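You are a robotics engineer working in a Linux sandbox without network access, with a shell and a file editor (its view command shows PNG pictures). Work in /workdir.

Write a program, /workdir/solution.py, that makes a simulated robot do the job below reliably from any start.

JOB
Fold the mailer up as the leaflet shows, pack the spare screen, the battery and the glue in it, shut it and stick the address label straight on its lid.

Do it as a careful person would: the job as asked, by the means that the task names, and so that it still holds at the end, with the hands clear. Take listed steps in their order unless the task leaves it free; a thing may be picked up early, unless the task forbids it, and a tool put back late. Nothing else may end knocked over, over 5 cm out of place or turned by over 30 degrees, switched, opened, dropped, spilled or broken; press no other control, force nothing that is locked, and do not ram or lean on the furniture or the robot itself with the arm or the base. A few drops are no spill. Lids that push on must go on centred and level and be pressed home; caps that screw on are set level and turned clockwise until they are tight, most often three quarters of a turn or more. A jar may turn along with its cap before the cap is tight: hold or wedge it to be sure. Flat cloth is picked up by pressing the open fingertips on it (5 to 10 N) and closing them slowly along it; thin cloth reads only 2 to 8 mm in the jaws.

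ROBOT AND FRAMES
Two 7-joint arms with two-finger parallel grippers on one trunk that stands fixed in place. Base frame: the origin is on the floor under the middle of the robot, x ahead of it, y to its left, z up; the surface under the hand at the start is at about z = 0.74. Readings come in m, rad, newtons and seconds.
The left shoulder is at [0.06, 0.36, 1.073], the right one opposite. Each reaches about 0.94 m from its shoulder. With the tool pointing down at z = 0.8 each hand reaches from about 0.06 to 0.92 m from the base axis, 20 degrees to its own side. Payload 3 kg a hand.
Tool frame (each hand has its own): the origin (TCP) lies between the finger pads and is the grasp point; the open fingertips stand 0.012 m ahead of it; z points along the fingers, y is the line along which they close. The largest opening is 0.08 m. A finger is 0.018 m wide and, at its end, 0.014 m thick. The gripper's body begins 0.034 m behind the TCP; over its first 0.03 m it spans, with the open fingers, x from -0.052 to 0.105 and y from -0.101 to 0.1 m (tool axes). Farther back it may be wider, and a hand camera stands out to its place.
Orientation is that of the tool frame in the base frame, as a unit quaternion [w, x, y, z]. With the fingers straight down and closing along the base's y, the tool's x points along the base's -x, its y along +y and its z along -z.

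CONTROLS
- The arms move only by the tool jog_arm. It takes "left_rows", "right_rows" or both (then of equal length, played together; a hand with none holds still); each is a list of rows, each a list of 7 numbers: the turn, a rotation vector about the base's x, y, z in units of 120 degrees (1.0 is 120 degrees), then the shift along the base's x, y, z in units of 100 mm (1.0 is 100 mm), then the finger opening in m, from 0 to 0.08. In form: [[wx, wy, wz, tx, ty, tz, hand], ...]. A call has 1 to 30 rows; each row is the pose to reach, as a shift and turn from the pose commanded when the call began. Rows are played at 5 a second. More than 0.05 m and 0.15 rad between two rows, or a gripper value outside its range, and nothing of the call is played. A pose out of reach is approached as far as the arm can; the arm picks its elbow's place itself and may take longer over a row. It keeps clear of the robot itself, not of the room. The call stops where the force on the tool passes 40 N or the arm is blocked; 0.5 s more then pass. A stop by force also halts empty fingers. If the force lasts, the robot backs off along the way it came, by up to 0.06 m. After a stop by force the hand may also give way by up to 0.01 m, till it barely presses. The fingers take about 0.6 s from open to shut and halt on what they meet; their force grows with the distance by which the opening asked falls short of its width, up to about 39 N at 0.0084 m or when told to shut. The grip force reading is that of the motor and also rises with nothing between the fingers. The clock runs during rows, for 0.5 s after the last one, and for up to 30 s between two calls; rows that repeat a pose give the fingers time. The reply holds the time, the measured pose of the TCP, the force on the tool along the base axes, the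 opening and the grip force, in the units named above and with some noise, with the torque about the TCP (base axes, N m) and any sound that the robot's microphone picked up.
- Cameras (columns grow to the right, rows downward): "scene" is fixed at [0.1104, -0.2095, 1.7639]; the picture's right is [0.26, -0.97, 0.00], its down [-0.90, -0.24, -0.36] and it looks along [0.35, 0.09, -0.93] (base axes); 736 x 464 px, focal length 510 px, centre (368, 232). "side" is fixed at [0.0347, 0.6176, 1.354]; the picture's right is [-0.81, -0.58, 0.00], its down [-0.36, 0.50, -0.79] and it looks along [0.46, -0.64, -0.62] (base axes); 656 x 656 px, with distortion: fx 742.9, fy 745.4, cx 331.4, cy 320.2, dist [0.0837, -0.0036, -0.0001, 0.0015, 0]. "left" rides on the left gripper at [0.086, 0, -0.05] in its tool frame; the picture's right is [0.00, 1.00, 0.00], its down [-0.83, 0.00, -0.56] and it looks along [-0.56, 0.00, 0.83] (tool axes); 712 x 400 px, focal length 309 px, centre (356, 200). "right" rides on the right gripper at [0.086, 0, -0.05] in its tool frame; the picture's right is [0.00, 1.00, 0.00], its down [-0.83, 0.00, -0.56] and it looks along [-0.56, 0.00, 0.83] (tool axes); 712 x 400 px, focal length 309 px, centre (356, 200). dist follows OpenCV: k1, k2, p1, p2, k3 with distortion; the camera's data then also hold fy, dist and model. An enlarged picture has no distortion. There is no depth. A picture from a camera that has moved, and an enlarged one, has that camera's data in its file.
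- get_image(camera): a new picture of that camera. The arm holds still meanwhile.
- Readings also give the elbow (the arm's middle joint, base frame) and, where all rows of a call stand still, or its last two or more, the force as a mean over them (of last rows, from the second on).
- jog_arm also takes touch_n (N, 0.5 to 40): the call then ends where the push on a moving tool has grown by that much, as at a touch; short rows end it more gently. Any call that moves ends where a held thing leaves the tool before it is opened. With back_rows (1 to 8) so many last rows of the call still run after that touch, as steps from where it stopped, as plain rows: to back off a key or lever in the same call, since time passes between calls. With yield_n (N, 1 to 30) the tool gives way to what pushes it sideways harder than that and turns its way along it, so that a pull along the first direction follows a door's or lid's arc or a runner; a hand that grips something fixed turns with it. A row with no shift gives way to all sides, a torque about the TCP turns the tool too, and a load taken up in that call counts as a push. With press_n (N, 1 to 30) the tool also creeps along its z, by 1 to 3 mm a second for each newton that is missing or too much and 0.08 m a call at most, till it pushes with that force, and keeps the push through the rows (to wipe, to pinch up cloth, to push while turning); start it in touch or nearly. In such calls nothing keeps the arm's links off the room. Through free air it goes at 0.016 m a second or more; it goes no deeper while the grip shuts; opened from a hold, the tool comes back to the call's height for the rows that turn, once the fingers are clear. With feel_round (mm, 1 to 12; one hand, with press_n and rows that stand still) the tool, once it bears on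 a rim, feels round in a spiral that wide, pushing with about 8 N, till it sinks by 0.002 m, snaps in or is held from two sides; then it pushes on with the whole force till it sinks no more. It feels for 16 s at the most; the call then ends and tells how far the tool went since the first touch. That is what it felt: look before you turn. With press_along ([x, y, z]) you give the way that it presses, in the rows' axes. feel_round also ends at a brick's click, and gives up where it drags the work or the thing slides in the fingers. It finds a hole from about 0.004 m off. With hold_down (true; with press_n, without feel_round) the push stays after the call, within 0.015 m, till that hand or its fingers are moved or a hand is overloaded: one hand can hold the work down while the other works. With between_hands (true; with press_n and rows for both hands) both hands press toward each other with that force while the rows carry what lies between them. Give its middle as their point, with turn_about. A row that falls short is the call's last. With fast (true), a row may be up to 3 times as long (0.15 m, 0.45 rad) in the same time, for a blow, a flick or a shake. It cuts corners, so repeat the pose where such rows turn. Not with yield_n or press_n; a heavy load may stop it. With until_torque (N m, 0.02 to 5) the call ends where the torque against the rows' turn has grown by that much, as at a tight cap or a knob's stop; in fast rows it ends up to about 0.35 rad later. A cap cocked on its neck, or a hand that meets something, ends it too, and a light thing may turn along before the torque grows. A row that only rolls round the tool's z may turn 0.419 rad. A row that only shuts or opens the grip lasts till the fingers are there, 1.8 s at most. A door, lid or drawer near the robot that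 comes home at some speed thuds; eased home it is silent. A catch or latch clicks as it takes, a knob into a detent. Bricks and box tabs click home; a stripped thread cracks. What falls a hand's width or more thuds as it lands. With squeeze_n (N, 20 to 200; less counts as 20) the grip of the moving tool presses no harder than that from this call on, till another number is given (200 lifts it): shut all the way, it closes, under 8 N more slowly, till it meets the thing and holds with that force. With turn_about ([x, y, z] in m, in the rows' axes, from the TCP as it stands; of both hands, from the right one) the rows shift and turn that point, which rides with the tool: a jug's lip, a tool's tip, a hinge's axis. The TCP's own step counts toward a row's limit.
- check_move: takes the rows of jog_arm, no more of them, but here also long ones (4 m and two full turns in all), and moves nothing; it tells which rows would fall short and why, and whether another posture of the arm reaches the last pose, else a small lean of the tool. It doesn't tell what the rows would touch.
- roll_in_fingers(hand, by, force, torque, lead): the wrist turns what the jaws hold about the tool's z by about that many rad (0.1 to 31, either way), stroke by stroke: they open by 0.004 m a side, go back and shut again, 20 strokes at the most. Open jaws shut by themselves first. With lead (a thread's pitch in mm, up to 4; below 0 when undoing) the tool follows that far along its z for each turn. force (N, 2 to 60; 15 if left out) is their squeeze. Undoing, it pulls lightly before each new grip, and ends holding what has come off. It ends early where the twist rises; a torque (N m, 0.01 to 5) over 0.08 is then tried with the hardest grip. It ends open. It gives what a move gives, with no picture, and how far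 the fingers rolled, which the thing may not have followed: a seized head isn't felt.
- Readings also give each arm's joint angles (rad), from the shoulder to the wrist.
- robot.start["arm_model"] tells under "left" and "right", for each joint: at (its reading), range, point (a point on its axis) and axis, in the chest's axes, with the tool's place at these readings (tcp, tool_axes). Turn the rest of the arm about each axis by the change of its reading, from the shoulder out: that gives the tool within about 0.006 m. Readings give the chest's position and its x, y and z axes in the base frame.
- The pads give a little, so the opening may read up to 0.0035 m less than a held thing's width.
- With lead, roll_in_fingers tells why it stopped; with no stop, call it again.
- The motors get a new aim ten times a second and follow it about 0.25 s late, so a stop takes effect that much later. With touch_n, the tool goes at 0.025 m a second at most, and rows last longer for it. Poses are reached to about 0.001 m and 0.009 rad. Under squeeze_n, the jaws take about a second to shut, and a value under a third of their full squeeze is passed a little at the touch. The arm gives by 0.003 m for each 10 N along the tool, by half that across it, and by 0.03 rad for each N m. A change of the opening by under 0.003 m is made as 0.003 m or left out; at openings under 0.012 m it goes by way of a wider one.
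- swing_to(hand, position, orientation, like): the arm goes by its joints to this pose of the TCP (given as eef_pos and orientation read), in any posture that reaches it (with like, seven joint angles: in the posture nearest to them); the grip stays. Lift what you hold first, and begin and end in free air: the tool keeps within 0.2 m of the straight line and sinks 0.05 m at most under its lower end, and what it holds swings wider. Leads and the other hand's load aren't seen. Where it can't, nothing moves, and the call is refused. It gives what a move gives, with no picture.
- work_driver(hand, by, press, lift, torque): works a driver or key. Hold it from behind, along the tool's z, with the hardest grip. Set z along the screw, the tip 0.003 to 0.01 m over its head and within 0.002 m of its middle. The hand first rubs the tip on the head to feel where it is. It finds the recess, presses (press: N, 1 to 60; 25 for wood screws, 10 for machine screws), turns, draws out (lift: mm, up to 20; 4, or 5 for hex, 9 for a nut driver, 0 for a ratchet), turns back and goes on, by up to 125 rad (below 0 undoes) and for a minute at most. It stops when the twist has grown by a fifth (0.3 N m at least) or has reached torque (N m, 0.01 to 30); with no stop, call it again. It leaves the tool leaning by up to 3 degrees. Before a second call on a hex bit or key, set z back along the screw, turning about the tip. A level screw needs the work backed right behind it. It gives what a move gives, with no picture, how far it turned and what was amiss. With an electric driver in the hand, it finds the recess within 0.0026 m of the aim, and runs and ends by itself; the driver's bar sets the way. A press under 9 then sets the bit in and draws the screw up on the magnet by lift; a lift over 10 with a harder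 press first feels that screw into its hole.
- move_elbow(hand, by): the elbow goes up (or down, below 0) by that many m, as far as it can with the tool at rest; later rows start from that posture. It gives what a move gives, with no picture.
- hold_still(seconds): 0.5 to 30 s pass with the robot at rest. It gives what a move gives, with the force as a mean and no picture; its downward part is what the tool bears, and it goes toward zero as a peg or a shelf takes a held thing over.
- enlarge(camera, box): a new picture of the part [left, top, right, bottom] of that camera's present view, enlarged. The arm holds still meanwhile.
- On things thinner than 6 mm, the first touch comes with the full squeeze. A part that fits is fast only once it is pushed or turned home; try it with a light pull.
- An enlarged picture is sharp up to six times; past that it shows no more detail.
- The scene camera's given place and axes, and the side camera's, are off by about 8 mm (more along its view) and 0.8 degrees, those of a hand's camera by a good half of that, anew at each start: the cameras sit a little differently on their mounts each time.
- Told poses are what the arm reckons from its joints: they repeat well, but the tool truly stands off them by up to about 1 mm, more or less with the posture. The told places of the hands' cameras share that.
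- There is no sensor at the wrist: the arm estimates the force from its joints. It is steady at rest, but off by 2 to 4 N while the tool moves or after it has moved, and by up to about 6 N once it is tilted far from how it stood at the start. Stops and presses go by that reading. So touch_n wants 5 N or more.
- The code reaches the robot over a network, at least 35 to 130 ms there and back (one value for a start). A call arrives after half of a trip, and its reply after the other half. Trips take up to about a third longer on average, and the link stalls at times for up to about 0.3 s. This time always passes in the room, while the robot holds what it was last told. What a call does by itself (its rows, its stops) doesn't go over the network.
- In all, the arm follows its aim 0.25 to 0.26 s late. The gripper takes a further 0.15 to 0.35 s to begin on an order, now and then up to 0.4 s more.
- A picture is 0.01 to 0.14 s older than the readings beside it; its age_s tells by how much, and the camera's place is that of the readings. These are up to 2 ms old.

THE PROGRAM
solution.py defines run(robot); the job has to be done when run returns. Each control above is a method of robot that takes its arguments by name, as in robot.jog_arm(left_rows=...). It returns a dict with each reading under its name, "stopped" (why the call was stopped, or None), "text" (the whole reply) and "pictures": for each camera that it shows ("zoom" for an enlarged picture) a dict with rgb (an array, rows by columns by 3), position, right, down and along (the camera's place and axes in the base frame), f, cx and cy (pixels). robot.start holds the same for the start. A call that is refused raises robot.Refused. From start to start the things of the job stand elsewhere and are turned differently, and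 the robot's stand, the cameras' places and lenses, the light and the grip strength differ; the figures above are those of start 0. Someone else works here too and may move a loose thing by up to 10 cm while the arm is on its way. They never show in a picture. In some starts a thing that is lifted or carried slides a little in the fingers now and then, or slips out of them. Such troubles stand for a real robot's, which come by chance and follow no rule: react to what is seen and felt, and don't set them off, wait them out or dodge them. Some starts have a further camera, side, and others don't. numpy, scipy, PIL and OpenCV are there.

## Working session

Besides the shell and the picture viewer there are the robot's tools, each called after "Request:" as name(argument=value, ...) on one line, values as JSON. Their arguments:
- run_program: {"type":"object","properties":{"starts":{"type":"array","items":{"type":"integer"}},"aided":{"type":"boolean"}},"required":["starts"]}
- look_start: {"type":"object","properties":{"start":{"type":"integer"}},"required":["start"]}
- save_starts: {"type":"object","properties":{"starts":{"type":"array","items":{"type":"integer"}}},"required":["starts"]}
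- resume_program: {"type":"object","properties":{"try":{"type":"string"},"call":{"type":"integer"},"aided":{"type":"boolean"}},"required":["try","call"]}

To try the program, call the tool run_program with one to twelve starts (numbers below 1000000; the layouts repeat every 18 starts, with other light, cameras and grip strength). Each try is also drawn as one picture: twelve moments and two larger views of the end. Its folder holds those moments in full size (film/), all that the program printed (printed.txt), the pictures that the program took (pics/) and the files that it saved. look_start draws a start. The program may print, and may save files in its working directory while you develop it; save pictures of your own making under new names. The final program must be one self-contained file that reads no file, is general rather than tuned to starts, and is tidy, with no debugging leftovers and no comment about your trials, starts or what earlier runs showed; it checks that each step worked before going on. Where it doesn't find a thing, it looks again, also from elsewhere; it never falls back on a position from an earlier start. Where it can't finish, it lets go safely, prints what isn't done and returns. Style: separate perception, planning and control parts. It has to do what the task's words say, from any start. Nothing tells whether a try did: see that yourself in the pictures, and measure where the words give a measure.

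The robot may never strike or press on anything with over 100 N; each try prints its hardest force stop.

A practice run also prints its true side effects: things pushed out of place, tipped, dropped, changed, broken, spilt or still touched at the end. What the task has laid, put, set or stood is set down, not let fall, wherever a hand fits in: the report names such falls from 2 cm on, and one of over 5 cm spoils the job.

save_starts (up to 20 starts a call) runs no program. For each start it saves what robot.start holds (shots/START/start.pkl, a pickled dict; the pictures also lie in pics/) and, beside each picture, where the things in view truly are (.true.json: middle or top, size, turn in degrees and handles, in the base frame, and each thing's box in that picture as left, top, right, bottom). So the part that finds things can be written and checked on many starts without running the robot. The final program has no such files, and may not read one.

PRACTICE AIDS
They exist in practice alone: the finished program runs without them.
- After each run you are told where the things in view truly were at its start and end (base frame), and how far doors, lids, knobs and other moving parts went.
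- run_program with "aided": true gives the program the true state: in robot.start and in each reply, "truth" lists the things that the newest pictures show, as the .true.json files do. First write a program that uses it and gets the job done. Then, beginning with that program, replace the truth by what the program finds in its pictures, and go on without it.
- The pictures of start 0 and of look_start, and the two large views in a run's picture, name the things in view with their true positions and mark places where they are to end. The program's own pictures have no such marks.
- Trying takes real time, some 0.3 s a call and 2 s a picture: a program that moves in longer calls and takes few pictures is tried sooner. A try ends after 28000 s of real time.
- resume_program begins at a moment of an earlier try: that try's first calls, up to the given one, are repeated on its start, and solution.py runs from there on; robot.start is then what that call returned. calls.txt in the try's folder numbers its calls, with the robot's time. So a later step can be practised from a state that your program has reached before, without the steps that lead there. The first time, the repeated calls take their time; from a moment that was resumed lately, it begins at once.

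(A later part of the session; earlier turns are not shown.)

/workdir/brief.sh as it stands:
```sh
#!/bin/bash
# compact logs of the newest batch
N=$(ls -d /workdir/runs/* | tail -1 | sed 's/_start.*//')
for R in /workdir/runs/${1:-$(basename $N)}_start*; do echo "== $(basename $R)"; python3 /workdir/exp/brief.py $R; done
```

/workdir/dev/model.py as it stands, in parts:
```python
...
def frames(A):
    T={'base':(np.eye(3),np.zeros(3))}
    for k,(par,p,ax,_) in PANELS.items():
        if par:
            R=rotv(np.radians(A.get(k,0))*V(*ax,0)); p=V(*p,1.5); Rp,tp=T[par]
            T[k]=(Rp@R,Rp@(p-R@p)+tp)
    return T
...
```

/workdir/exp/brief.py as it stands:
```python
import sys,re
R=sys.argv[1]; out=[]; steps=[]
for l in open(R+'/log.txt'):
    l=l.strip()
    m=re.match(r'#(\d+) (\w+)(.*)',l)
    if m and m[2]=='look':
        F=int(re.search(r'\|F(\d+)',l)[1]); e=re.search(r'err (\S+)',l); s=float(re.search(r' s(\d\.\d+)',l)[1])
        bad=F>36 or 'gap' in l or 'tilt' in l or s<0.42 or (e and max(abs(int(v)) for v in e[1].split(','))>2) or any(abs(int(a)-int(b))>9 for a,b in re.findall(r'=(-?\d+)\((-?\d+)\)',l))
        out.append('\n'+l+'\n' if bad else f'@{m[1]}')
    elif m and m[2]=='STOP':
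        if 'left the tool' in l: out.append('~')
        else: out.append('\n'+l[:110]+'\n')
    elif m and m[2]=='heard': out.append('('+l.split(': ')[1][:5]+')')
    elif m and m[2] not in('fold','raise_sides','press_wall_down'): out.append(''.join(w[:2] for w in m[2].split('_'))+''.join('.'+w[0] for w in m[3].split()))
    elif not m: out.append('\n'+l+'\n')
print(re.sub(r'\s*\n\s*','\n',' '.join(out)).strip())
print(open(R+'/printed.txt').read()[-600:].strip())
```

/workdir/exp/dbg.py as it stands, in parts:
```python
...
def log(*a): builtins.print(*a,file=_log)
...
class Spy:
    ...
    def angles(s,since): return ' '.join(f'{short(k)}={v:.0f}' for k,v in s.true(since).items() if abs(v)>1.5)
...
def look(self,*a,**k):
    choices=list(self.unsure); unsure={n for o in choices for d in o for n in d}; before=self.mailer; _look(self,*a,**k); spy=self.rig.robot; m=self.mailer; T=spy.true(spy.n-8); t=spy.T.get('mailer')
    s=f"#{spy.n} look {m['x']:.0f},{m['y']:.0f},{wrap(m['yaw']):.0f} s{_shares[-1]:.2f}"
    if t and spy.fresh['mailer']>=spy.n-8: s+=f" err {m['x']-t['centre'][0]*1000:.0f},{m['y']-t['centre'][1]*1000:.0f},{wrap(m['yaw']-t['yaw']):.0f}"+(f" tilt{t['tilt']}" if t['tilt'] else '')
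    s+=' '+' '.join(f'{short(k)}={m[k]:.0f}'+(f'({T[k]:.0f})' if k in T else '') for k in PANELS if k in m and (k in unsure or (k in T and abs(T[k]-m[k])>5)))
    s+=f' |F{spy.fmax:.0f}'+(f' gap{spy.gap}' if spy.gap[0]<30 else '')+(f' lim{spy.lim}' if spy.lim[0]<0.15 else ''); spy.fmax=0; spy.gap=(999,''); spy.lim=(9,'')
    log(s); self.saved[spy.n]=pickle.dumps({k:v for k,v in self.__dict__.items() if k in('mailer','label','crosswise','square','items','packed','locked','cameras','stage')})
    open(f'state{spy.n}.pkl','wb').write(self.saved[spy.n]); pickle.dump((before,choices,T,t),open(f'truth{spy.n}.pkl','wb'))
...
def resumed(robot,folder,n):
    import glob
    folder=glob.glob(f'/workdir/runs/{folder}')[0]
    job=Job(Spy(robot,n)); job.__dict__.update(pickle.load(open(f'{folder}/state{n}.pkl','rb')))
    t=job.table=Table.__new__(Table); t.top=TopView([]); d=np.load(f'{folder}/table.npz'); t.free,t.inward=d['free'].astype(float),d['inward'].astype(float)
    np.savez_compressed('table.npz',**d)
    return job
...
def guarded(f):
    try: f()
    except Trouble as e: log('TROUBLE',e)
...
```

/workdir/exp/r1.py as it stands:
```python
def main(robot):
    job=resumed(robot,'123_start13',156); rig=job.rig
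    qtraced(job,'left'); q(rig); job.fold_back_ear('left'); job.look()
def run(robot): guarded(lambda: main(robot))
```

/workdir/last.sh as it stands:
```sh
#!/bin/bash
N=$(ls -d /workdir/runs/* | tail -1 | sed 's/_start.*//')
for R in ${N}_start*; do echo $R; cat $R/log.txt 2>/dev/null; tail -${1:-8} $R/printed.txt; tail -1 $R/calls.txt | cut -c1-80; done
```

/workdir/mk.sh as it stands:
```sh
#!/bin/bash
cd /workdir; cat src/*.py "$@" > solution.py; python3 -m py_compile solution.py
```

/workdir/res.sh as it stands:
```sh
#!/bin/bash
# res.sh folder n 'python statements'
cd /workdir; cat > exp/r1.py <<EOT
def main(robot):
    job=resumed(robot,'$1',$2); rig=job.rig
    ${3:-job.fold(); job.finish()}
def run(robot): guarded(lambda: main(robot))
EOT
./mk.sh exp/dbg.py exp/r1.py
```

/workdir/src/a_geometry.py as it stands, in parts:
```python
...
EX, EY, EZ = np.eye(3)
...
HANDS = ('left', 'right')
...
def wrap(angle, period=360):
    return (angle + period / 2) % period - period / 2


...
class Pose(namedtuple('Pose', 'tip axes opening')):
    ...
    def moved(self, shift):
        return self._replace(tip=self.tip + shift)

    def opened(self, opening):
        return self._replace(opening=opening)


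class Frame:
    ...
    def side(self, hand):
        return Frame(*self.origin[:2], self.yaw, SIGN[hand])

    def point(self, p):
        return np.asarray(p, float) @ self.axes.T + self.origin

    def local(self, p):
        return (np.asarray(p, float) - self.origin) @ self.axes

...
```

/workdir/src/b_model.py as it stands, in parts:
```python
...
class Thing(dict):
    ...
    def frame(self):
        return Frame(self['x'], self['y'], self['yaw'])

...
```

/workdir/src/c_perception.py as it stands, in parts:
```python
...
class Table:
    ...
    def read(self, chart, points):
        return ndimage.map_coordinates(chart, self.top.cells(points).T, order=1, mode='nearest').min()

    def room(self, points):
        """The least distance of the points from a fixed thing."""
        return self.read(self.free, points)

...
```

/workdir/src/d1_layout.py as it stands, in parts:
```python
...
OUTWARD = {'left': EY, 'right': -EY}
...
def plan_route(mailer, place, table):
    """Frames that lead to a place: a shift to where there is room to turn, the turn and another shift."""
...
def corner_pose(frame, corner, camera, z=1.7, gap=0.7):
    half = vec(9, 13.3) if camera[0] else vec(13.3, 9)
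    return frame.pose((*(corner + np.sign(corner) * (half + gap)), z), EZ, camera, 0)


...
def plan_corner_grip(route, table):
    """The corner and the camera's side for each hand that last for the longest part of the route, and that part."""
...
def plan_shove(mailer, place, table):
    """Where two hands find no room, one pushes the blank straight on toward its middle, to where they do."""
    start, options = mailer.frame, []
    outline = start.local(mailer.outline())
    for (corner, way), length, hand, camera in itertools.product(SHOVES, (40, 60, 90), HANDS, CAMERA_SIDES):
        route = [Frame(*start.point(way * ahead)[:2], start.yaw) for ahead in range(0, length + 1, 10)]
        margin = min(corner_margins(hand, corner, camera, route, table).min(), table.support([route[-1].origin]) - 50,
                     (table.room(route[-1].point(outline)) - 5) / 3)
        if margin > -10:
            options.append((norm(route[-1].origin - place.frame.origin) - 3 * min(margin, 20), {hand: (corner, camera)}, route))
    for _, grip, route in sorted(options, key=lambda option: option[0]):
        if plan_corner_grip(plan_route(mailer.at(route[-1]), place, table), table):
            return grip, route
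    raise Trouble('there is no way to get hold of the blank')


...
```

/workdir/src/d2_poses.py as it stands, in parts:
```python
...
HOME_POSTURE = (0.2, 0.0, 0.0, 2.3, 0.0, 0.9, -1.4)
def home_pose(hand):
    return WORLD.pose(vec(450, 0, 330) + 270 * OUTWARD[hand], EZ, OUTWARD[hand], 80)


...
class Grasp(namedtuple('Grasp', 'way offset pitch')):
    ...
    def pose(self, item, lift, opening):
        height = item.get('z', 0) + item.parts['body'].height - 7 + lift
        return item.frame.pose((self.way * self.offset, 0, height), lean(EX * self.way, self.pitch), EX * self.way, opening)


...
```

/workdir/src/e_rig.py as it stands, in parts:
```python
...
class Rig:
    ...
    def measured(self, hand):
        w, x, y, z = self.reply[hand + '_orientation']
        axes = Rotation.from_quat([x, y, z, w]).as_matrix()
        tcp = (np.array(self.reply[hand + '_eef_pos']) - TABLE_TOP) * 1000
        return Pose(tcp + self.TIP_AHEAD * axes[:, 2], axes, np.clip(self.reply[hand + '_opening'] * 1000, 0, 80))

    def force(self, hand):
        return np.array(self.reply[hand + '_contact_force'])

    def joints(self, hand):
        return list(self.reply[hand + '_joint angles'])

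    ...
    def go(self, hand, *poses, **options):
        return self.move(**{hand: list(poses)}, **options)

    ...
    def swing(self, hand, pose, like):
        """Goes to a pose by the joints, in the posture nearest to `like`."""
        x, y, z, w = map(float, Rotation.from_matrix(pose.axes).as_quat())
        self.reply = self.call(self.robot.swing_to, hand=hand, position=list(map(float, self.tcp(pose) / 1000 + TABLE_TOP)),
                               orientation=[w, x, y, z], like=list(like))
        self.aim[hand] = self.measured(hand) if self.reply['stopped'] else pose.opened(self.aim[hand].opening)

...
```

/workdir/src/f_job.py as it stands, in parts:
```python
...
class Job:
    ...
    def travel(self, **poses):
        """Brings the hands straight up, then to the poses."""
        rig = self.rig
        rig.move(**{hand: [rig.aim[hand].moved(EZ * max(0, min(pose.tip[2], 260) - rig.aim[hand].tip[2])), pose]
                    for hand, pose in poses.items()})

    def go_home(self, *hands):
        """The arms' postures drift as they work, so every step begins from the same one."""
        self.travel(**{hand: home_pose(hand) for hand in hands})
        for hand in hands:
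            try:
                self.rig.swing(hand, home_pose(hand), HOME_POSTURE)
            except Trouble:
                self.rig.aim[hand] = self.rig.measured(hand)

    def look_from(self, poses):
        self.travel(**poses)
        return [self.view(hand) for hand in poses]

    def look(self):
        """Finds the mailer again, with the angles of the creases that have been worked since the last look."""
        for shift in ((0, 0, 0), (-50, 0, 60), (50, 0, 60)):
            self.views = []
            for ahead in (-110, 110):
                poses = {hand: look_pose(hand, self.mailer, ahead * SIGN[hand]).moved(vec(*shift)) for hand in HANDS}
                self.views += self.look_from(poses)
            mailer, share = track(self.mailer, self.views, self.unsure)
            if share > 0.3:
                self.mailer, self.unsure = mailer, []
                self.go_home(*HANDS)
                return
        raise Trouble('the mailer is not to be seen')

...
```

Request:
run_program(starts=[5,12,9,13], aided=true)

```text
start 5: the program ran to its end; ended at 92 s after 52 calls; force stops 0; side effects: none; picture: runs/123_start5/film.png
truly, at the start (base frame, m): mailer middle [0.67, -0.112, 0.741], turned 68.0 degrees; spare screen middle [0.399, 0.184, 0.748], turned -177.0 degrees; mailer inside top [0.666, -0.111, 0.743], turned 68.0 degrees; battery middle [0.572, 0.224, 0.748], turned 61.0 degrees; glue middle [0.724, 0.252, 0.749], turned 98.0 degrees; address label middle [0.578, -0.385, 0.815], turned -112.0 degrees; label feeder middle [0.616, -0.401, 0.777], turned -112.0 degrees; mailer left wall top middle [0.611, -0.258, 0.741], turned to -0.0 degrees (shut 90.0, open 0.0); mailer left inner wall middle [0.598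, -0.29, 0.741], turned to -0.0 degrees (shut 90.0, open 0.0); mailer left outer wall middle [0.624, -0.224, 0.741], turned to -0.0 degrees (shut 90.0, open 0.0); mailer left front ear middle [0.704, -0.241, 0.741], turned to -0.0 degrees (shut 90.0, open 0.0); mailer right inner wall middle [0.742, 0.065, 0.741], turned to -0.0 degrees (shut 90.0, open 0.0); mailer right lid wing middle [0.559, 0.041, 0.741], turned to 0.0 degrees (shut 90.0, open 0.0); mailer left back ear middle [0.556, -0.181, 0.741], turned to 0.0 degrees (shut 90.0, open 0.0); mailer right back ear middle [0.636, 0.016, 0.741], turned to 0.0 degrees (shut 90.0, open 0.0); mailer right wall top middle [0.729, 0.033, 0.741], turned to -0.0 degrees (shut 90.0, open 0.0)
truly, at the end (base frame, m): mailer middle [0.67, -0.112, 0.741], turned 68.0 degrees; spare screen middle [0.399, 0.516, 0.748], turned 89.0 degrees; mailer inside top [0.666, -0.111, 0.743], turned 68.0 degrees; battery middle [0.604, 0.42, 0.748], turned 179.0 degrees; glue middle [0.724, 0.252, 0.749], turned 98.0 degrees; address label middle [0.578, -0.385, 0.815], turned -112.0 degrees; mailer left back ear middle [0.556, -0.181, 0.741], turned to 0.0 degrees (shut 90.0, open 0.0); mailer left outer wall middle [0.624, -0.224, 0.741], turned to -0.0 degrees (shut 90.0, open 0.0); mailer left wall top middle [0.611, -0.258, 0.741], turned to -0.0 degrees (shut 90.0, open 0.0); mailer left lid wing middle [0.483, -0.145, 0.741], turned to 0.0 degrees (shut 90.0, open 0.0); mailer left inner wall middle [0.598, -0.29, 0.741], turned to -0.0 degrees (shut 90.0, open 0.0); mailer back wall middle [0.594, -0.082, 0.741], turned to -0.0 degrees (shut 90.0, open 0.0); mailer lid middle [0.52, -0.052, 0.741], turned to -0.0 degrees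 (shut 90.0, open 0.0); mailer left front ear middle [0.704, -0.241, 0.741], turned to -0.0 degrees (shut 90.0, open 0.0); label feeder middle [0.616, -0.401, 0.777], turned -112.0 degrees; mailer tuck flap middle [0.45, -0.023, 0.741], turned to -0.0 degrees (shut 90.0, open 0.0)
truly, parts that move: mailer left wall top turns from 90 (shut) to 0 (open) degrees: -0 at the start, -0 to -0 on the way, -0 at the end; mailer left inner wall turns from 90 (shut) to 0 (open) degrees: -0 at the start, -0 to -0 on the way, -0 at the end; mailer left outer wall turns from 90 (shut) to 0 (open) degrees: -0 at the start, -0 to -0 on the way, -0 at the end; mailer left front ear turns from 90 (shut) to 0 (open) degrees: -0 at the start, -0 to -0 on the way, -0 at the end; mailer right inner wall turns from 90 (shut) to 0 (open) degrees: -0 at the start, -0 to -0 on the way, -0 at the end; mailer right lid wing turns from 90 (shut) to 0 (open) degrees: 0 at the start, 0 to 0 on the way, 0 at the end; mailer left back ear turns from 90 (shut) to 0 (open) degrees: 0 at the start, 0 to 0 on the way, 0 at the end; mailer right back ear turns from 90 (shut) to 0 (open) degrees: 0 at the start, 0 to 0 on the way, 0 at the end
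Drawing back, as a move was cut short: out of reach

start 12: the program ran to its end; ended at 535 s after 244 calls; force stops 0; side effects: none; picture: runs/123_start12/film.png
truly, at the start (base frame, m): mailer middle [0.465, -0.097, 0.741], turned -114.0 degrees; spare screen middle [0.432, 0.197, 0.748], turned 148.0 degrees; mailer inside top [0.469, -0.099, 0.743], turned -114.0 degrees; battery middle [0.435, 0.334, 0.748], turned 138.0 degrees; glue middle [0.598, 0.205, 0.749], turned 23.0 degrees; address label middle [0.615, -0.414, 0.815], turned -86.0 degrees; mailer left inner wall middle [0.544, 0.078, 0.741], turned to -0.0 degrees (shut 90.0, open 0.0); mailer right back ear middle [0.495, -0.227, 0.741], turned to 0.0 degrees (shut 90.0, open 0.0); mailer right lid wing middle [0.571, -0.254, 0.741], turned to 0.0 degrees (shut 90.0, open 0.0); mailer left wall top middle [0.529, 0.046, 0.741], turned to -0.0 degrees (shut 90.0, open 0.0); mailer right outer wall middle [0.416, -0.207, 0.741], turned to -0.0 degrees (shut 90.0, open 0.0); mailer back wall middle [0.54, -0.13, 0.741], turned to -0.0 degrees (shut 90.0, open 0.0); mailer right wall top middle [0.401, -0.24, 0.741], turned to -0.0 degrees (shut 90.0, open 0.0); mailer lid middle [0.613, -0.163, 0.741], turned to -0.0 degrees (shut 90.0, open 0.0); mailer right inner wall middle [0.387, -0.272, 0.741], turned to -0.0 degrees (shut 90.0, open 0.0); mailer left outer wall middle [0.515, 0.014, 0.741], turned to -0.0 degrees (shut 90.0, open 0.0)
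truly, at the end (base frame, m): mailer middle [0.438, 0.021, 0.742], turned -90.0 degrees; spare screen middle [0.702, 0.48, 0.748], turned 180.0 degrees; mailer inside top [0.442, 0.021, 0.743], turned -90.0 degrees; battery middle [0.54, 0.418, 0.748], turned 90.0 degrees; glue middle [0.702, 0.36, 0.749], turned 180.0 degrees; address label middle [0.615, -0.414, 0.815], turned -86.0 degrees; mailer left lid wing middle [0.513, 0.121, 0.85], turned to 0.1 degrees (shut 90.0, open 0.0); mailer tuck flap middle [0.522, 0.02, 0.926], turned to 12.5 degrees (shut 90.0, open 0.0); mailer right lid wing middle [0.512, -0.08, 0.85], turned to 0.0 degrees (shut 90.0, open 0.0); mailer lid middle [0.513, 0.02, 0.851], turned to 2.3 degrees (shut 90.0, open 0.0); mailer left back ear middle [0.475, 0.106, 0.777], turned to 87.5 degrees (shut 90.0, open 0.0); mailer left front ear middle [0.405, 0.107, 0.776], turned to 87.4 degrees (shut 90.0, open 0.0); mailer right front ear middle [0.374, -0.083, 0.77], turned to -26.3 degrees (shut 90.0, open 0.0); mailer right back ear middle [0.474, -0.065, 0.777], turned to 88.3 degrees (shut 90.0, open 0.0); mailer left inner wall middle [0.439, 0.212, 0.742], turned to 0.4 degrees (shut 90.0, open 0.0); mailer right inner wall middle [0.437, -0.171, 0.742], turned to 0.3 degrees (shut 90.0, open 0.0)
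truly, parts that move: mailer left inner wall turns from 90 (shut) to 0 (open) degrees: -0 at the start, -0.1 to 0.4 on the way, 0.4 at the end; mailer right back ear turns from 90 (shut) to 0 (open) degrees: 0 at the start, -36.4 to 150.3 on the way, 88.3 at the end; mailer right lid wing turns from 90 (shut) to 0 (open) degrees: 0 at the start, 0 to 0.1 on the way, 0 at the end; mailer left wall top turns from 90 (shut) to 0 (open) degrees: -0 at the start, -0.4 to 0.1 on the way, -0.4 at the end; mailer right outer wall turns from 90 (shut) to 0 (open) degrees: -0 at the start, -0 to 3.2 on the way, -0 at the end; mailer back wall turns from 90 (shut) to 0 (open) degrees: -0 at the start, -0 to 150.2 on the way, 78 at the end; mailer right wall top turns from 90 (shut) to 0 (open) degrees: -0 at the start, -0.4 to 0.5 on the way, 0.1 at the end; mailer lid turns from 90 (shut) to 0 (open) degrees: -0 at the start, -0 to 10.9 on the way, 2.3 at the end

start 9: the program ran to its end; ended at 370 s after 196 calls; force stops 1, the hardest at 40 N; side effects: none; picture: runs/123_start9/film.png
truly, at the start (base frame, m): mailer middle [0.473, -0.015, 0.741], turned 127.0 degrees; spare screen middle [0.601, 0.174, 0.748], turned -12.0 degrees; mailer inside top [0.47, -0.018, 0.743], turned 127.0 degrees; battery middle [0.47, 0.315, 0.748], turned 137.0 degrees; glue middle [0.648, 0.372, 0.749], turned -92.0 degrees; address label middle [0.606, -0.382, 0.815], turned -84.0 degrees; mailer left outer wall middle [0.547, -0.112, 0.741], turned to -0.0 degrees (shut 90.0, open 0.0); mailer left wall top middle [0.569, -0.14, 0.741], turned to -0.0 degrees (shut 90.0, open 0.0); mailer left back ear middle [0.474, -0.149, 0.741], turned to 0.0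 degrees (shut 90.0, open 0.0); mailer left inner wall middle [0.59, -0.168, 0.741], turned to -0.0 degrees (shut 90.0, open 0.0); mailer left front ear middle [0.601, -0.051, 0.741], turned to -0.0 degrees (shut 90.0, open 0.0); mailer back wall middle [0.408, -0.065, 0.741], turned to -0.0 degrees (shut 90.0, open 0.0); mailer front wall middle [0.538, 0.034, 0.741], turned to 0.0 degrees (shut 90.0, open 0.0); mailer left lid wing middle [0.407, -0.193, 0.741], turned to 0.0 degrees (shut 90.0, open 0.0); mailer lid middle [0.345, -0.113, 0.741], turned to -0.0 degrees (shut 90.0, open 0.0); mailer right back ear middle [0.345, 0.021, 0.741], turned to 0.0 degrees (shut 90.0, open 0.0)
truly, at the end (base frame, m): mailer middle [0.5, 0.191, 0.744], turned 14.0 degrees; spare screen middle [0.762, 0.3, 0.748], turned 0.0 degrees; mailer inside top [0.499, 0.195, 0.746], turned 14.0 degrees; battery middle [0.462, 0.58, 0.748], turned 180.0 degrees; glue middle [0.701, 0.56, 0.749], turned 0.0 degrees; address label middle [0.606, -0.382, 0.815], turned -84.0 degrees; mailer tuck flap middle [0.482, 0.24, 0.932], turned to 12.8 degrees (shut 90.0, open 0.0); mailer lid middle [0.483, 0.244, 0.856], turned to 1.7 degrees (shut 90.0, open 0.0); mailer left lid wing middle [0.385, 0.219, 0.853], turned to 0.1 degrees (shut 90.0, open 0.0); mailer right lid wing middle [0.581, 0.268, 0.859], turned to 0.1 degrees (shut 90.0, open 0.0); mailer back wall middle [0.486, 0.241, 0.777], turned to 86.2 degrees (shut 90.0, open 0.0); mailer left back ear middle [0.383, 0.223, 0.771], turned to -20.8 degrees (shut 90.0, open 0.0); mailer right back ear middle [0.586, 0.273, 0.778], turned to -20.8 degrees (shut 90.0, open 0.0); mailer leaflet middle [0.864, -0.149, 0.873], turned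 -81.0 degrees; mailer right front ear middle [0.619, 0.149, 0.77], turned to 0.4 degrees (shut 90.0, open 0.0); mailer front wall middle [0.516, 0.122, 0.768], turned to 47.9 degrees (shut 90.0, open 0.0)
truly, parts that move: mailer left outer wall turns from 90 (shut) to 0 (open) degrees: -0 at the start, -3.2 to 3.1 on the way, 1.7 at the end; mailer left wall top turns from 90 (shut) to 0 (open) degrees: -0 at the start, -6.4 to 9.9 on the way, 0.3 at the end; mailer left back ear turns from 90 (shut) to 0 (open) degrees: 0 at the start, -41.3 to 0.3 on the way, -20.8 at the end; mailer left inner wall turns from 90 (shut) to 0 (open) degrees: -0 at the start, -7.3 to 1.5 on the way, 0.1 at the end; mailer left front ear turns from 90 (shut) to 0 (open) degrees: -0 at the start, -0.4 to 0.1 on the way, -0.4 at the end; mailer back wall turns from 90 (shut) to 0 (open) degrees: -0 at the start, -0 to 151.4 on the way, 86.2 at the end; mailer front wall turns from 90 (shut) to 0 (open) degrees: 0 at the start, 0 to 83.9 on the way, 47.9 at the end; mailer left lid wing turns from 90 (shut) to 0 (open) degrees: 0 at the start, 0 to 0.1 on the way, 0.1 at the end
Drawing back, as a move was cut short: stopped in row 8 (right hand): the force on the tool passed its limit at 40 N (the readings are from after the stop); the commanded pose is now the measured one

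start 13: the program ran to its end; ended at 362 s after 167 calls; force stops 2, the hardest at 40 N; side effects: none; picture: runs/123_start13/film.png
truly, at the start (base frame, m): mailer middle [0.496, 0.03, 0.741], turned 63.0 degrees; spare screen middle [0.421, 0.281, 0.748], turned -41.0 degrees; mailer inside top [0.493, 0.032, 0.743], turned 63.0 degrees; battery middle [0.619, 0.418, 0.748], turned -108.0 degrees; glue middle [0.695, 0.252, 0.749], turned -63.0 degrees; address label middle [0.508, -0.359, 0.815], turned -72.0 degrees; mailer left front ear middle [0.518, -0.101, 0.741], turned to -0.0 degrees (shut 90.0, open 0.0); mailer left wall top middle [0.424, -0.109, 0.741], turned to -0.0 degrees (shut 90.0, open 0.0); mailer left outer wall middle [0.441, -0.077, 0.741], turned to -0.0 degrees (shut 90.0, open 0.0); mailer left inner wall middle [0.408, -0.14, 0.741], turned to -0.0 degrees (shut 90.0, open 0.0); mailer front wall middle [0.568, -0.007, 0.741], turned to 0.0 degrees (shut 90.0, open 0.0); mailer left back ear middle [0.376, -0.028, 0.741], turned to 0.0 degrees (shut 90.0, open 0.0); label feeder middle [0.547, -0.347, 0.777], turned -72.0 degrees; mailer back wall middle [0.424, 0.068, 0.741], turned to -0.0 degrees (shut 90.0, open 0.0); mailer right inner wall middle [0.584, 0.201, 0.741], turned to -0.0 degrees (shut 90.0, open 0.0); mailer left lid wing middle [0.307, 0.015, 0.741], turned to 0.0 degrees (shut 90.0, open 0.0)
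truly, at the end (base frame, m): mailer middle [0.426, 0.031, 0.742], turned -90.0 degrees; spare screen middle [0.441, 0.5, 0.748], turned 0.0 degrees; mailer inside top [0.43, 0.031, 0.743], turned -90.0 degrees; battery middle [0.619, 0.418, 0.748], turned -108.0 degrees; glue middle [0.695, 0.252, 0.749], turned -63.0 degrees; address label middle [0.508, -0.359, 0.815], turned -72.0 degrees; mailer right lid wing middle [0.498, -0.07, 0.851], turned to 0.0 degrees (shut 90.0, open 0.0); mailer left lid wing middle [0.498, 0.132, 0.851], turned to 0.1 degrees (shut 90.0, open 0.0); mailer tuck flap middle [0.507, 0.031, 0.927], turned to 9.4 degrees (shut 90.0, open 0.0); mailer lid middle [0.498, 0.031, 0.851], turned to 3.6 degrees (shut 90.0, open 0.0); mailer right front ear middle [0.369, -0.075, 0.772], turned to -15.9 degrees (shut 90.0, open 0.0); mailer right back ear middle [0.489, -0.074, 0.77], turned to -19.2 degrees (shut 90.0, open 0.0); mailer left back ear middle [0.461, 0.116, 0.777], turned to 89.4 degrees (shut 90.0, open 0.0); mailer right inner wall middle [0.426, -0.161, 0.741], turned to 0.3 degrees (shut 90.0, open 0.0); mailer right wall top middle [0.426, -0.126, 0.742], turned to -0.3 degrees (shut 90.0, open 0.0); mailer right outer wall middle [0.426, -0.09, 0.742], turned to 0.0 degrees (shut 90.0, open 0.0)
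truly, parts that move: mailer left front ear turns from 90 (shut) to 0 (open) degrees: -0 at the start, -56 to -0 on the way, -31.1 at the end; mailer left wall top turns from 90 (shut) to 0 (open) degrees: -0 at the start, -0.2 to 0.9 on the way, -0 at the end; mailer left outer wall turns from 90 (shut) to 0 (open) degrees: -0 at the start, -0 to 0.1 on the way, 0 at the end; mailer left inner wall turns from 90 (shut) to 0 (open) degrees: -0 at the start, -0.2 to -0 on the way, -0 at the end; mailer front wall turns from 90 (shut) to 0 (open) degrees: 0 at the start, 0 to 149.7 on the way, 88.9 at the end; mailer left back ear turns from 90 (shut) to 0 (open) degrees: 0 at the start, -38.6 to 151.8 on the way, 89.4 at the end; mailer back wall turns from 90 (shut) to 0 (open) degrees: -0 at the start, -0.1 to 150.7 on the way, 78.3 at the end; mailer right inner wall turns from 90 (shut) to 0 (open) degrees: -0 at the start, -0 to 0.4 on the way, 0.3 at the end
Drawing back, as a move was cut short: stopped in row 4 (right hand): the force on the tool passed its limit at 40 N (the readings are from after the stop); the commanded pose is now the measured one
Drawing back, as a move was cut short: stopped in row 9 (left hand): the force on the tool passed its limit at 40 N (the readings are from after the stop); the commanded pose is now the measured one
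```

```bash
cd /workdir; ./brief.sh
```

```text
== 123_start12
survey [ 0.  0. -0.] [1. 1. 0.] [1. 1. 0.] [3. 1. 0.] [ 0. -1. -1.] places (520, -90, 16) (430, 20, 26)
seas.b
located #23 battery moved 146 err [ 1.  1. -0.]
seas.g
located #39 glue moved 69 err [-2.  1. -0.]
seas.s.s
#47 STOP stopped in row 5 (left hand): the force on the tool changed by as much as was asked; the commanded po
located #51 spare screen moved 64 err [-2.  1.  0.]
located #67 spare screen moved 105 err [-1.  1. -0.]
@76 cabyco @91 cabyco @105 cabyco @118 crfr @133 crtu @148 foba @167 fofr
#185 look 517,-84,-2 s0.54 err 1,-1,-0 F=109(89) Lfe=-20(-16) Rfe=-22(-16) |F23 lim(0.02, 'lq7#170')
cabytu @199 fobaea.l @218 fofrea.l @233 fobaea.r
#244 ['right hand out of reach, approached as far as the arm can: row 10 (row 10: joint 5, 6 at its end (1 is at the shoulder); short by 0.004 m and 0.052 rad)']
TROUBLE a move was cut short: out of reach

== 123_start13
survey [ 1. -1. -0.] [ 1. -0. -0.] [ 3.  0. -0.] [ 1. -1. -1.] [-2. -2. -1.] places (520, -10, 24) (420, 30, 19)
seas.s.s
located #23 spare screen moved 123 err [-1.  0. -0.]
@32 cabyco
#36 STOP stopped in row 4 (right hand): the force on the tool passed its limit at 40 N (the readings are from
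wi @47 cabyco
#50 STOP stopped in row 9 (left hand): the force on the tool passed its limit at 40 N (the readings are from a
wi @61 cabyco @75 crfr @90 crtu @105 foba @124 fofr @142 cabytu @156 fobaea.l
#167 ['left hand out of reach, approached as far as the arm can: row 9 (row 9: joint 5, 6 at its end (1 is at the shoulder); short by 0.004 m and 0.052 rad)']
TROUBLE a move was cut short: out of reach
Drawing back, as a move was cut short: stopped in row 4 (right hand): the force on the tool passed its limit at 40 N (the readings are from after the stop); the commanded pose is now the measured one
Drawing back, as a move was cut short: stopped in row 9 (left hand): the force on the tool passed its limit at 40 N (the readings are from after the stop); the commanded pose is now the measured one
== 123_start5
survey [1. 1. 0.] [-2. -1.  1.] [-1.  1.  0.] [ 0.  2. -0.] [ 3. -0.  0.] places (520, -30, 52) (470, 20, 53)
seas.b
located #23 battery moved 187 err [-4.  0.  1.]
seas.s.s
located #27 spare screen moved 3 err [-5. -1.  1.]
located #29 spare screen moved 1 err [-5. -1.  1.]
located #39 spare screen moved 258 err [1. 4. 1.]
@48 cabyco
#49 ['left hand out of reach, approached as far as the arm can: row 17 (row 17: the arm would meet the other arm; short by 0.02 m and 0.017 rad)']
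wi
#50 ['left hand out of reach, approached as far as the arm can: row 5 (row 5: the arm would meet the other arm; short by 0.008 m and 0.0 rad)']
#52 ['left hand out of reach, approached as far as the arm can: row 2 (row 2: the arm would meet the other arm; short by 0.02 m and 0.0 rad)', 'right hand out of reach, approached as far as the arm can: row 2 (row 2: the arm would meet the other arm; short by 0.026 m and 0.0 rad)']
TROUBLE a move was cut short: out of reach
Drawing back, as a move was cut short: out of reach
== 123_start9
survey [1. 1. 1.] [0. 1. 0.] [-1.  2.  0.] [ 1.  3. -0.] [ 3.  1. -0.] places (520, 130, 25) (440, 20, 19)
seas.g
located #23 glue moved 265 err [ 0.  1. -0.]
seas.b
located #39 battery moved 126 err [-1.  1. -0.]
seas.s.s
located #55 spare screen moved 37 err [-1.  1.  0.]
@64 cabyco @79 cabyco @93 cabyco
#96 STOP stopped in row 8 (right hand): the force on the tool passed its limit at 40 N (the readings are from
wi @107 cabyco @120 crfr @135 crtu @150 foba @169 fofr
TROUBLE the mailer is not to be seen
Drawing back, as a move was cut short: stopped in row 8 (right hand): the force on the tool passed its limit at 40 N (the readings are from after the stop); the commanded pose is now the measured one
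```

```bash
cd /workdir && for k in 5 9 12 13; do mkdir -p lay/$k; cp runs/123_start$k/table.npz lay/$k/; cp runs/123_start$k/state7.pkl lay/$k/state.pkl; done; cat >> exp/dbg.py <<'E'
def qtraced(job,*hands):
    move=job.rig.move
    def m(*a,**k):
        try: return move(*a,**k)
        finally: log(f'#{job.rig.robot.n}',*[f"{h[0]}{job.mailer.frame.side(h).local(k[h][-1].tip)}q{np.round(np.array(job.rig.joints(h))*100)}".replace('.','') for h in hands if h in k])
    job.rig.move=m
E
./res.sh 123_start13 156 "qtraced(job,'left'); q(rig); job.fold_back_ear('left'); job.look()"
```

```text
(no output)
```

Request:
resume_program(try="123_start13", call=156, aided=true)

```text
start 13: the program ran to its end; ended at 363 s after 12 calls; force stops 2, the hardest at 40 N; side effects: none; picture: runs/124_start13/film.png
truly, at the start (base frame, m): mailer middle [0.496, 0.03, 0.741], turned 63.0 degrees; spare screen middle [0.421, 0.281, 0.748], turned -41.0 degrees; mailer inside top [0.493, 0.032, 0.743], turned 63.0 degrees; battery middle [0.619, 0.418, 0.748], turned -108.0 degrees; glue middle [0.695, 0.252, 0.749], turned -63.0 degrees; address label middle [0.508, -0.359, 0.815], turned -72.0 degrees; mailer left front ear middle [0.518, -0.101, 0.741], turned to -0.0 degrees (shut 90.0, open 0.0); mailer left wall top middle [0.424, -0.109, 0.741], turned to -0.0 degrees (shut 90.0, open 0.0); mailer left outer wall middle [0.441, -0.077, 0.741], turned to -0.0 degrees (shut 90.0, open 0.0); mailer left inner wall middle [0.408, -0.14, 0.741], turned to -0.0 degrees (shut 90.0, open 0.0); mailer front wall middle [0.568, -0.007, 0.741], turned to 0.0 degrees (shut 90.0, open 0.0); mailer left back ear middle [0.376, -0.028, 0.741], turned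 to 0.0 degrees (shut 90.0, open 0.0); label feeder middle [0.547, -0.347, 0.777], turned -72.0 degrees; mailer back wall middle [0.424, 0.068, 0.741], turned to -0.0 degrees (shut 90.0, open 0.0); mailer right inner wall middle [0.584, 0.201, 0.741], turned to -0.0 degrees (shut 90.0, open 0.0); mailer left lid wing middle [0.307, 0.015, 0.741], turned to 0.0 degrees (shut 90.0, open 0.0)
truly, at the end (base frame, m): mailer middle [0.426, 0.031, 0.741], turned -90.0 degrees; spare screen middle [0.441, 0.5, 0.748], turned 0.0 degrees; mailer inside top [0.43, 0.031, 0.743], turned -90.0 degrees; battery middle [0.619, 0.418, 0.748], turned -108.0 degrees; glue middle [0.695, 0.252, 0.749], turned -63.0 degrees; address label middle [0.508, -0.359, 0.815], turned -72.0 degrees; mailer right lid wing middle [0.498, -0.07, 0.851], turned to 0.0 degrees (shut 90.0, open 0.0); mailer left lid wing middle [0.499, 0.132, 0.851], turned to 0.1 degrees (shut 90.0, open 0.0); mailer tuck flap middle [0.507, 0.031, 0.927], turned to 9.4 degrees (shut 90.0, open 0.0); mailer lid middle [0.499, 0.031, 0.851], turned to 3.6 degrees (shut 90.0, open 0.0); mailer right front ear middle [0.369, -0.075, 0.772], turned to -15.9 degrees (shut 90.0, open 0.0); mailer right back ear middle [0.489, -0.074, 0.77], turned to -19.2 degrees (shut 90.0, open 0.0); mailer left back ear middle [0.462, 0.116, 0.777], turned to 88.8 degrees (shut 90.0, open 0.0); mailer right inner wall middle [0.426, -0.161, 0.741], turned to 0.3 degrees (shut 90.0, open 0.0); mailer right wall top middle [0.426, -0.126, 0.742], turned to -0.3 degrees (shut 90.0, open 0.0); mailer right outer wall middle [0.426, -0.09, 0.742], turned to 0.0 degrees (shut 90.0, open 0.0)
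truly, parts that move: mailer left front ear turns from 90 (shut) to 0 (open) degrees: -0 at the start, -55.4 to -0 on the way, -30.7 at the end; mailer left wall top turns from 90 (shut) to 0 (open) degrees: -0 at the start, -0.2 to 0.9 on the way, -0 at the end; mailer left outer wall turns from 90 (shut) to 0 (open) degrees: -0 at the start, -0 to 0.1 on the way, 0 at the end; mailer left inner wall turns from 90 (shut) to 0 (open) degrees: -0 at the start, -0.2 to -0 on the way, -0 at the end; mailer front wall turns from 90 (shut) to 0 (open) degrees: 0 at the start, 0 to 149.7 on the way, 88.9 at the end; mailer left back ear turns from 90 (shut) to 0 (open) degrees: 0 at the start, -38.6 to 150.4 on the way, 88.8 at the end; mailer back wall turns from 90 (shut) to 0 (open) degrees: -0 at the start, -0.1 to 150.7 on the way, 78.3 at the end; mailer right inner wall turns from 90 (shut) to 0 (open) degrees: -0 at the start, -0 to 0.4 on the way, 0.3 at the end
```

```bash
cd /workdir && ./last.sh 3 | cut -c1-200
```

```text
/workdir/runs/124_start13
 l[  27.  -46.   -4.  251.   -2.  109. -132.] r[  24.  -46.   -1.  251.   -1.  109. -134.]
#157 fold_back_ear left
#158
#159
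#160 l[124  30  15]q[  69   42  -23  247  173   51 -277]
#161 l[110 -22  16]q[  74   35  -18  257  190   47 -288]
#163 l[168  -1  36]q[  64   28  -26  262  168   51 -282]
#164 l[152  45  25]q[  65   39  -20  245  266   33 -205]
#165 l[66 29 33]q[  99   44  -33  236  282   24 -198]
#167 l[202  10 115]q[  89    1  -48  268  237   19 -185]
  #168 ['left hand out of reach, approached as far as the arm can: row 9 (row 9: joint 5, 6 at its end (1 is at the shoulder); short by 0.005 m and 0.052 rad)']
#168 l[175 134 300]q[ 169  -40 -131  226  286  -57 -295]
TROUBLE a move was cut short: out of reach
168 362.7 s jog_arm
```

```bash
cd /workdir && python3 - <<'E'
p='src/f_job.py'; s=open(p).read()
a=s.index("    def go_home"); b=s.index("    def look_from")
s=s[:a]+'''    def go_home(self, *hands):
        """The arms' postures drift as they work, so every step begins from the same one."""
        rig = self.rig
        with contextlib.suppress(Trouble):
            self.travel(**{hand: rig.aim[hand].moved(EZ * max(0, 280 - rig.aim[hand].tip[2])).opened(80) for hand in hands})
        for hand in hands:
            try:
                rig.swing(hand, home_pose(hand), HOME_POSTURE)
            except Trouble:
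                with contextlib.suppress(Trouble):
                    rig.go(hand, home_pose(hand))
                rig.swing(hand, home_pose(hand), HOME_POSTURE)

'''+s[b:]
s=s.replace('''since the last look."""
        for shift''','''since the last look."""
        self.go_home(*HANDS)
        for shift''').replace('''                self.go_home(*HANDS)
                return
''','''                self.travel(**{hand: home_pose(hand) for hand in HANDS})
                return
''')
s=s.replace('''        rig.move(**{hand: [rig.aim[hand].moved(EZ * max(0, min(pose.tip[2], 260) - rig.aim[hand].tip[2])), pose]
''','''        rig.move(**{hand: [rig.aim[hand].moved(EZ * max(0, min(pose.tip[2], 260) - rig.aim[hand].tip[2])), pose]
''')
open(p,'w').write(s)
p='src/d1_layout.py'; s=open(p).read()
s=s.replace('''                     (table.room(route[-1].point(outline)) - 5) / 3)''','''                     (table.room(route[-1].point(outline)) - 5) / 3, start.point((*corner, 0)) @ OUTWARD[hand] + 50)''')
open(p,'w').write(s)
E
cat > exp/t2.py <<'E'
def main(robot):
    job=resumed(robot,'123_start13',32); rig=job.rig
    grip,route=plan_corner_grip(plan_route(job.mailer,job.crosswise,job.table),job.table); log(grip,len(route))
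    def move(frames,*levels,step=32):
        try: rig.move(step=step, **{hand: [corner_pose(frame, *grip[hand], *level) for frame in frames for level in levels] for hand in grip})
        finally:
            f=frames[-1]; t=rig.robot.T['mailer']; np.set_printoptions(precision=1)
            log(f'#{rig.robot.n} yaw{f.yaw:.0f}',*[f'{h[0]}e{f.local(rig.measured(h).tip)-f.local(corner_pose(f,*grip[h],*levels[-1]).tip)}F{np.round(f.axes.T@rig.force(h))}q{np.round(np.array(rig.joints(h))*10)}'.replace('. ',' ') for h in HANDS],f"box{f.local(np.array(t['centre'])*1000-(0,0,740))}y{wrap(t['yaw']-f.yaw):.0f}",rig.robot.angles(rig.robot.n))
    move(route[:1], (120, 8), (12, 8))
    move(route[:1], (1.7, 7), (1.7, 0.7), step=4)
    for s in np.array_split(route,len(route)//2): move(s,(1.7,0.7),step=16)
def run(robot): guarded(lambda: main(robot))
E
./mk.sh exp/dbg.py exp/t2.py
```

```text
(no output)
```

Request:
resume_program(try="123_start13", call=32, aided=true)

```text
start 13: the program ran to its end; ended at 64 s after 12 calls; force stops 0; side effects: order mailer left front ear is still touched; order mailer right dust is still touched; order mailer left side is still touched; picture: runs/125_start13/film.png
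truly, at the start (base frame, m): mailer middle [0.496, 0.03, 0.741], turned 63.0 degrees; spare screen middle [0.421, 0.281, 0.748], turned -41.0 degrees; mailer inside top [0.493, 0.032, 0.743], turned 63.0 degrees; battery middle [0.619, 0.418, 0.748], turned -108.0 degrees; glue middle [0.695, 0.252, 0.749], turned -63.0 degrees; address label middle [0.508, -0.359, 0.815], turned -72.0 degrees; mailer left front ear middle [0.518, -0.101, 0.741], turned to -0.0 degrees (shut 90.0, open 0.0); mailer left wall top middle [0.424, -0.109, 0.741], turned to -0.0 degrees (shut 90.0, open 0.0); mailer left outer wall middle [0.441, -0.077, 0.741], turned to -0.0 degrees (shut 90.0, open 0.0); mailer left inner wall middle [0.408, -0.14, 0.741], turned to -0.0 degrees (shut 90.0, open 0.0); mailer front wall middle [0.568, -0.007, 0.741], turned to 0.0 degrees (shut 90.0, open 0.0); mailer left back ear middle [0.376, -0.028, 0.741], turned to 0.0 degrees (shut 90.0, open 0.0); label feeder middle [0.547, -0.347, 0.777], turned -72.0 degrees; mailer back wall middle [0.424, 0.068, 0.741], turned to -0.0 degrees (shut 90.0, open 0.0); mailer right inner wall middle [0.584, 0.201, 0.741], turned to -0.0 degrees (shut 90.0, open 0.0); mailer left lid wing middle [0.307, 0.015, 0.741], turned to 0.0 degrees (shut 90.0, open 0.0)
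truly, at the end (base frame, m): mailer middle [0.514, -0.003, 0.742], turned 4.0 degrees; spare screen middle [0.441, 0.5, 0.748], turned 0.0 degrees; mailer inside top [0.514, 0.001, 0.743], turned 4.0 degrees; battery middle [0.619, 0.418, 0.748], turned -108.0 degrees; glue middle [0.695, 0.252, 0.749], turned -63.0 degrees; address label middle [0.508, -0.359, 0.815], turned -72.0 degrees; mailer left front ear middle [0.413, -0.089, 0.742], turned to 0.0 degrees (shut 90.0, open 0.0); mailer right lid wing middle [0.605, 0.164, 0.742], turned to 0.2 degrees (shut 90.0, open 0.0); mailer left wall top middle [0.358, -0.012, 0.742], turned to 0.2 degrees (shut 90.0, open 0.0); mailer left outer wall middle [0.393, -0.01, 0.742], turned to 0.0 degrees (shut 90.0, open 0.0); mailer left inner wall middle [0.323, -0.015, 0.742], turned to -0.0 degrees (shut 90.0, open 0.0); mailer tuck flap middle [0.499, 0.235, 0.742], turned to 0.0 degrees (shut 90.0, open 0.0); mailer lid middle [0.504, 0.159, 0.742], turned to -0.0 degrees (shut 90.0, open 0.0); mailer right back ear middle [0.615, 0.084, 0.742], turned to 0.1 degrees (shut 90.0, open 0.0); mailer front wall middle [0.519, -0.084, 0.742], turned to 0.1 degrees (shut 90.0, open 0.0); mailer left back ear middle [0.403, 0.071, 0.742], turned to 0.0 degrees (shut 90.0, open 0.0)
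truly, parts that move: mailer left front ear turns from 90 (shut) to 0 (open) degrees: -0 at the start, -0 to 0.4 on the way, 0 at the end; mailer left wall top turns from 90 (shut) to 0 (open) degrees: -0 at the start, -0 to 0.2 on the way, 0.2 at the end; mailer left outer wall turns from 90 (shut) to 0 (open) degrees: -0 at the start, -0 to -0 on the way, 0 at the end; mailer left inner wall turns from 90 (shut) to 0 (open) degrees: -0 at the start, -0 to -0 on the way, -0 at the end; mailer front wall turns from 90 (shut) to 0 (open) degrees: 0 at the start, 0 to 0.1 on the way, 0.1 at the end; mailer left back ear turns from 90 (shut) to 0 (open) degrees: 0 at the start, 0 to 0 on the way, 0 at the end; mailer back wall turns from 90 (shut) to 0 (open) degrees: -0 at the start, -0 to -0 on the way, -0 at the end; mailer right inner wall turns from 90 (shut) to 0 (open) degrees: -0 at the start, -0 to -0 on the way, -0 at the end
```

```bash
cd /workdir && ./last.sh 3 | sed 's/  */ /g' | cut -c1-220
```

```text
/workdir/runs/125_start13
{'left': ((73, 208.5), array([0., 1., 0.])), 'right': ((-130, -50.5), array([-1., -0., -0.]))} 18
#34 yaw63 le[-0.2 -0.2 -0.3]F[-0 -1 0.]q[ 4 3 -1 29 -5 -0 4.] re[-0.1 0.2 -0.1]F[ 2 -2 1.]q[ 4 5 1 24 -2 3 -5.] box[0.2 1.4 1. ]y0 
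#35 yaw63 le[ 0.4 -0.1 -0.6]F[-1 -0 1.]q[ 4 3 -1 29 -5 -1 4.] re[0 0.1 0.3]F[ 1 -0 0.]q[ 4 5 1 24 -2 3 -5.] box[-0.2 0.1 2. ]y0 
#36 yaw63 le[0.9 0.2 0.2]F[-0 -0 0.]q[ 5 3 -1 29 -5 -1 4.] re[0.3 0.1 0.6]F[ 2 -1 0.]q[ 4 5 1 24 -2 2 -5.] box[3.1 0.5 1. ]y0 
#37 yaw53 le[ 0.1 -0.3 0.1]F[-1 1 1.]q[ 3 3 0 28 -6 -0 2.] re[-0.1 0.2 -0.1]F[ 1 -3 2.]q[ 5 5 0 25 -1 2 -3.] box[2.2 0.4 1. ]y0 
#38 yaw43 le[-0.2 0.3 -0.4]F[-1 -0 -0.]q[ 1 4 1 27 -6 0 -0.] re[-0.6 0.4 0.3]F[ 2 -0 1.]q[ 5 4 0 25 -1 2 -1.] box[-0.7 0.7 2. ]y1 
#39 yaw34 le[-0.2 0.3 -0.4]F[-0 -1 -0.]q[-1 4 2 26 -7 1 -2.] re[0.3 0.5 0.1]F[ 2 -1 0.]q[ 6 4 0 26 0 1 0.] box[-1.4 -0.3 2. ]y0 
#40 yaw24 le[-0.2 -0.7 -0.2]F[-1 1 1.]q[-2 5 3 25 -7 2 -4.] re[-0.2 0.1 0.2]F[ 1 -1 -0.]q[ 7 4 -0 26 1 1 2.] box[-1.8 0.8 1. ]y1 
#41 yaw14 le[-0.5 -0.1 0.5]F[-1 -0 -0.]q[-2 5 4 24 -6 3 -6.] re[ 0 -0.2 0.1]F[ 2 -1 1.]q[ 8 4 -0 26 1 1 4.] box[-4.6 6.3 2. ]y3 
#42 yaw5 le[ 0.1 -0.8 0.1]F[-0 -0 0.]q[-3 6 4 23 -7 4 -8.] re[-0.8 0.1 0 ]F[ 1 -0 1.]q[ 9 4 -1 26 2 1 5.] box[-5.5 6.5 1. ]y3 
#43 yaw0 le[-0.3 0.4 0 ]F[1 1 2.]q[-3 7 4 22 -6 4 -9.] re[-0.6 -0.6 -0.1]F[1 1 1.]q[ 9 4 -1 26 2 2 6.] box[-6. 8. 2.]y4 
#44 yaw0 le[-0.2 0.3 -0.1]F[ 1 1 -0.]q[-2 7 4 21 -6 5 -9.] re[-0.9 -0.4 -0.1]F[-1 -0 -0.]q[ 9 4 -1 26 2 2 5.] box[-6. 8. 2.]y4 
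44 64.1 s jog_arm
```

```bash
cd /workdir && tail -8 runs/123_start9/log.txt | cut -c1-200; ./res.sh 123_start9 169 "traced(job); job.fold_front(); q(rig); job.look()"
```

```text
#135 crease_tuck
#150 look 511,137,-1 s0.73 err 1,1,0 F=17(17) T=15(13) |F22 lim(0.08, 'lq7#140')
#150 fold_back
#154 press_wall_down left back
#169 look 511,135,-1 s0.58 err 1,0,1 B=92(91) LID=0(2) Lbe=-22(-21) Rbe=-23(-21) |F21 lim(0.06, 'rq7#152')
#169 fold_front
#172 press_wall_down right front
TROUBLE the mailer is not to be seen
```

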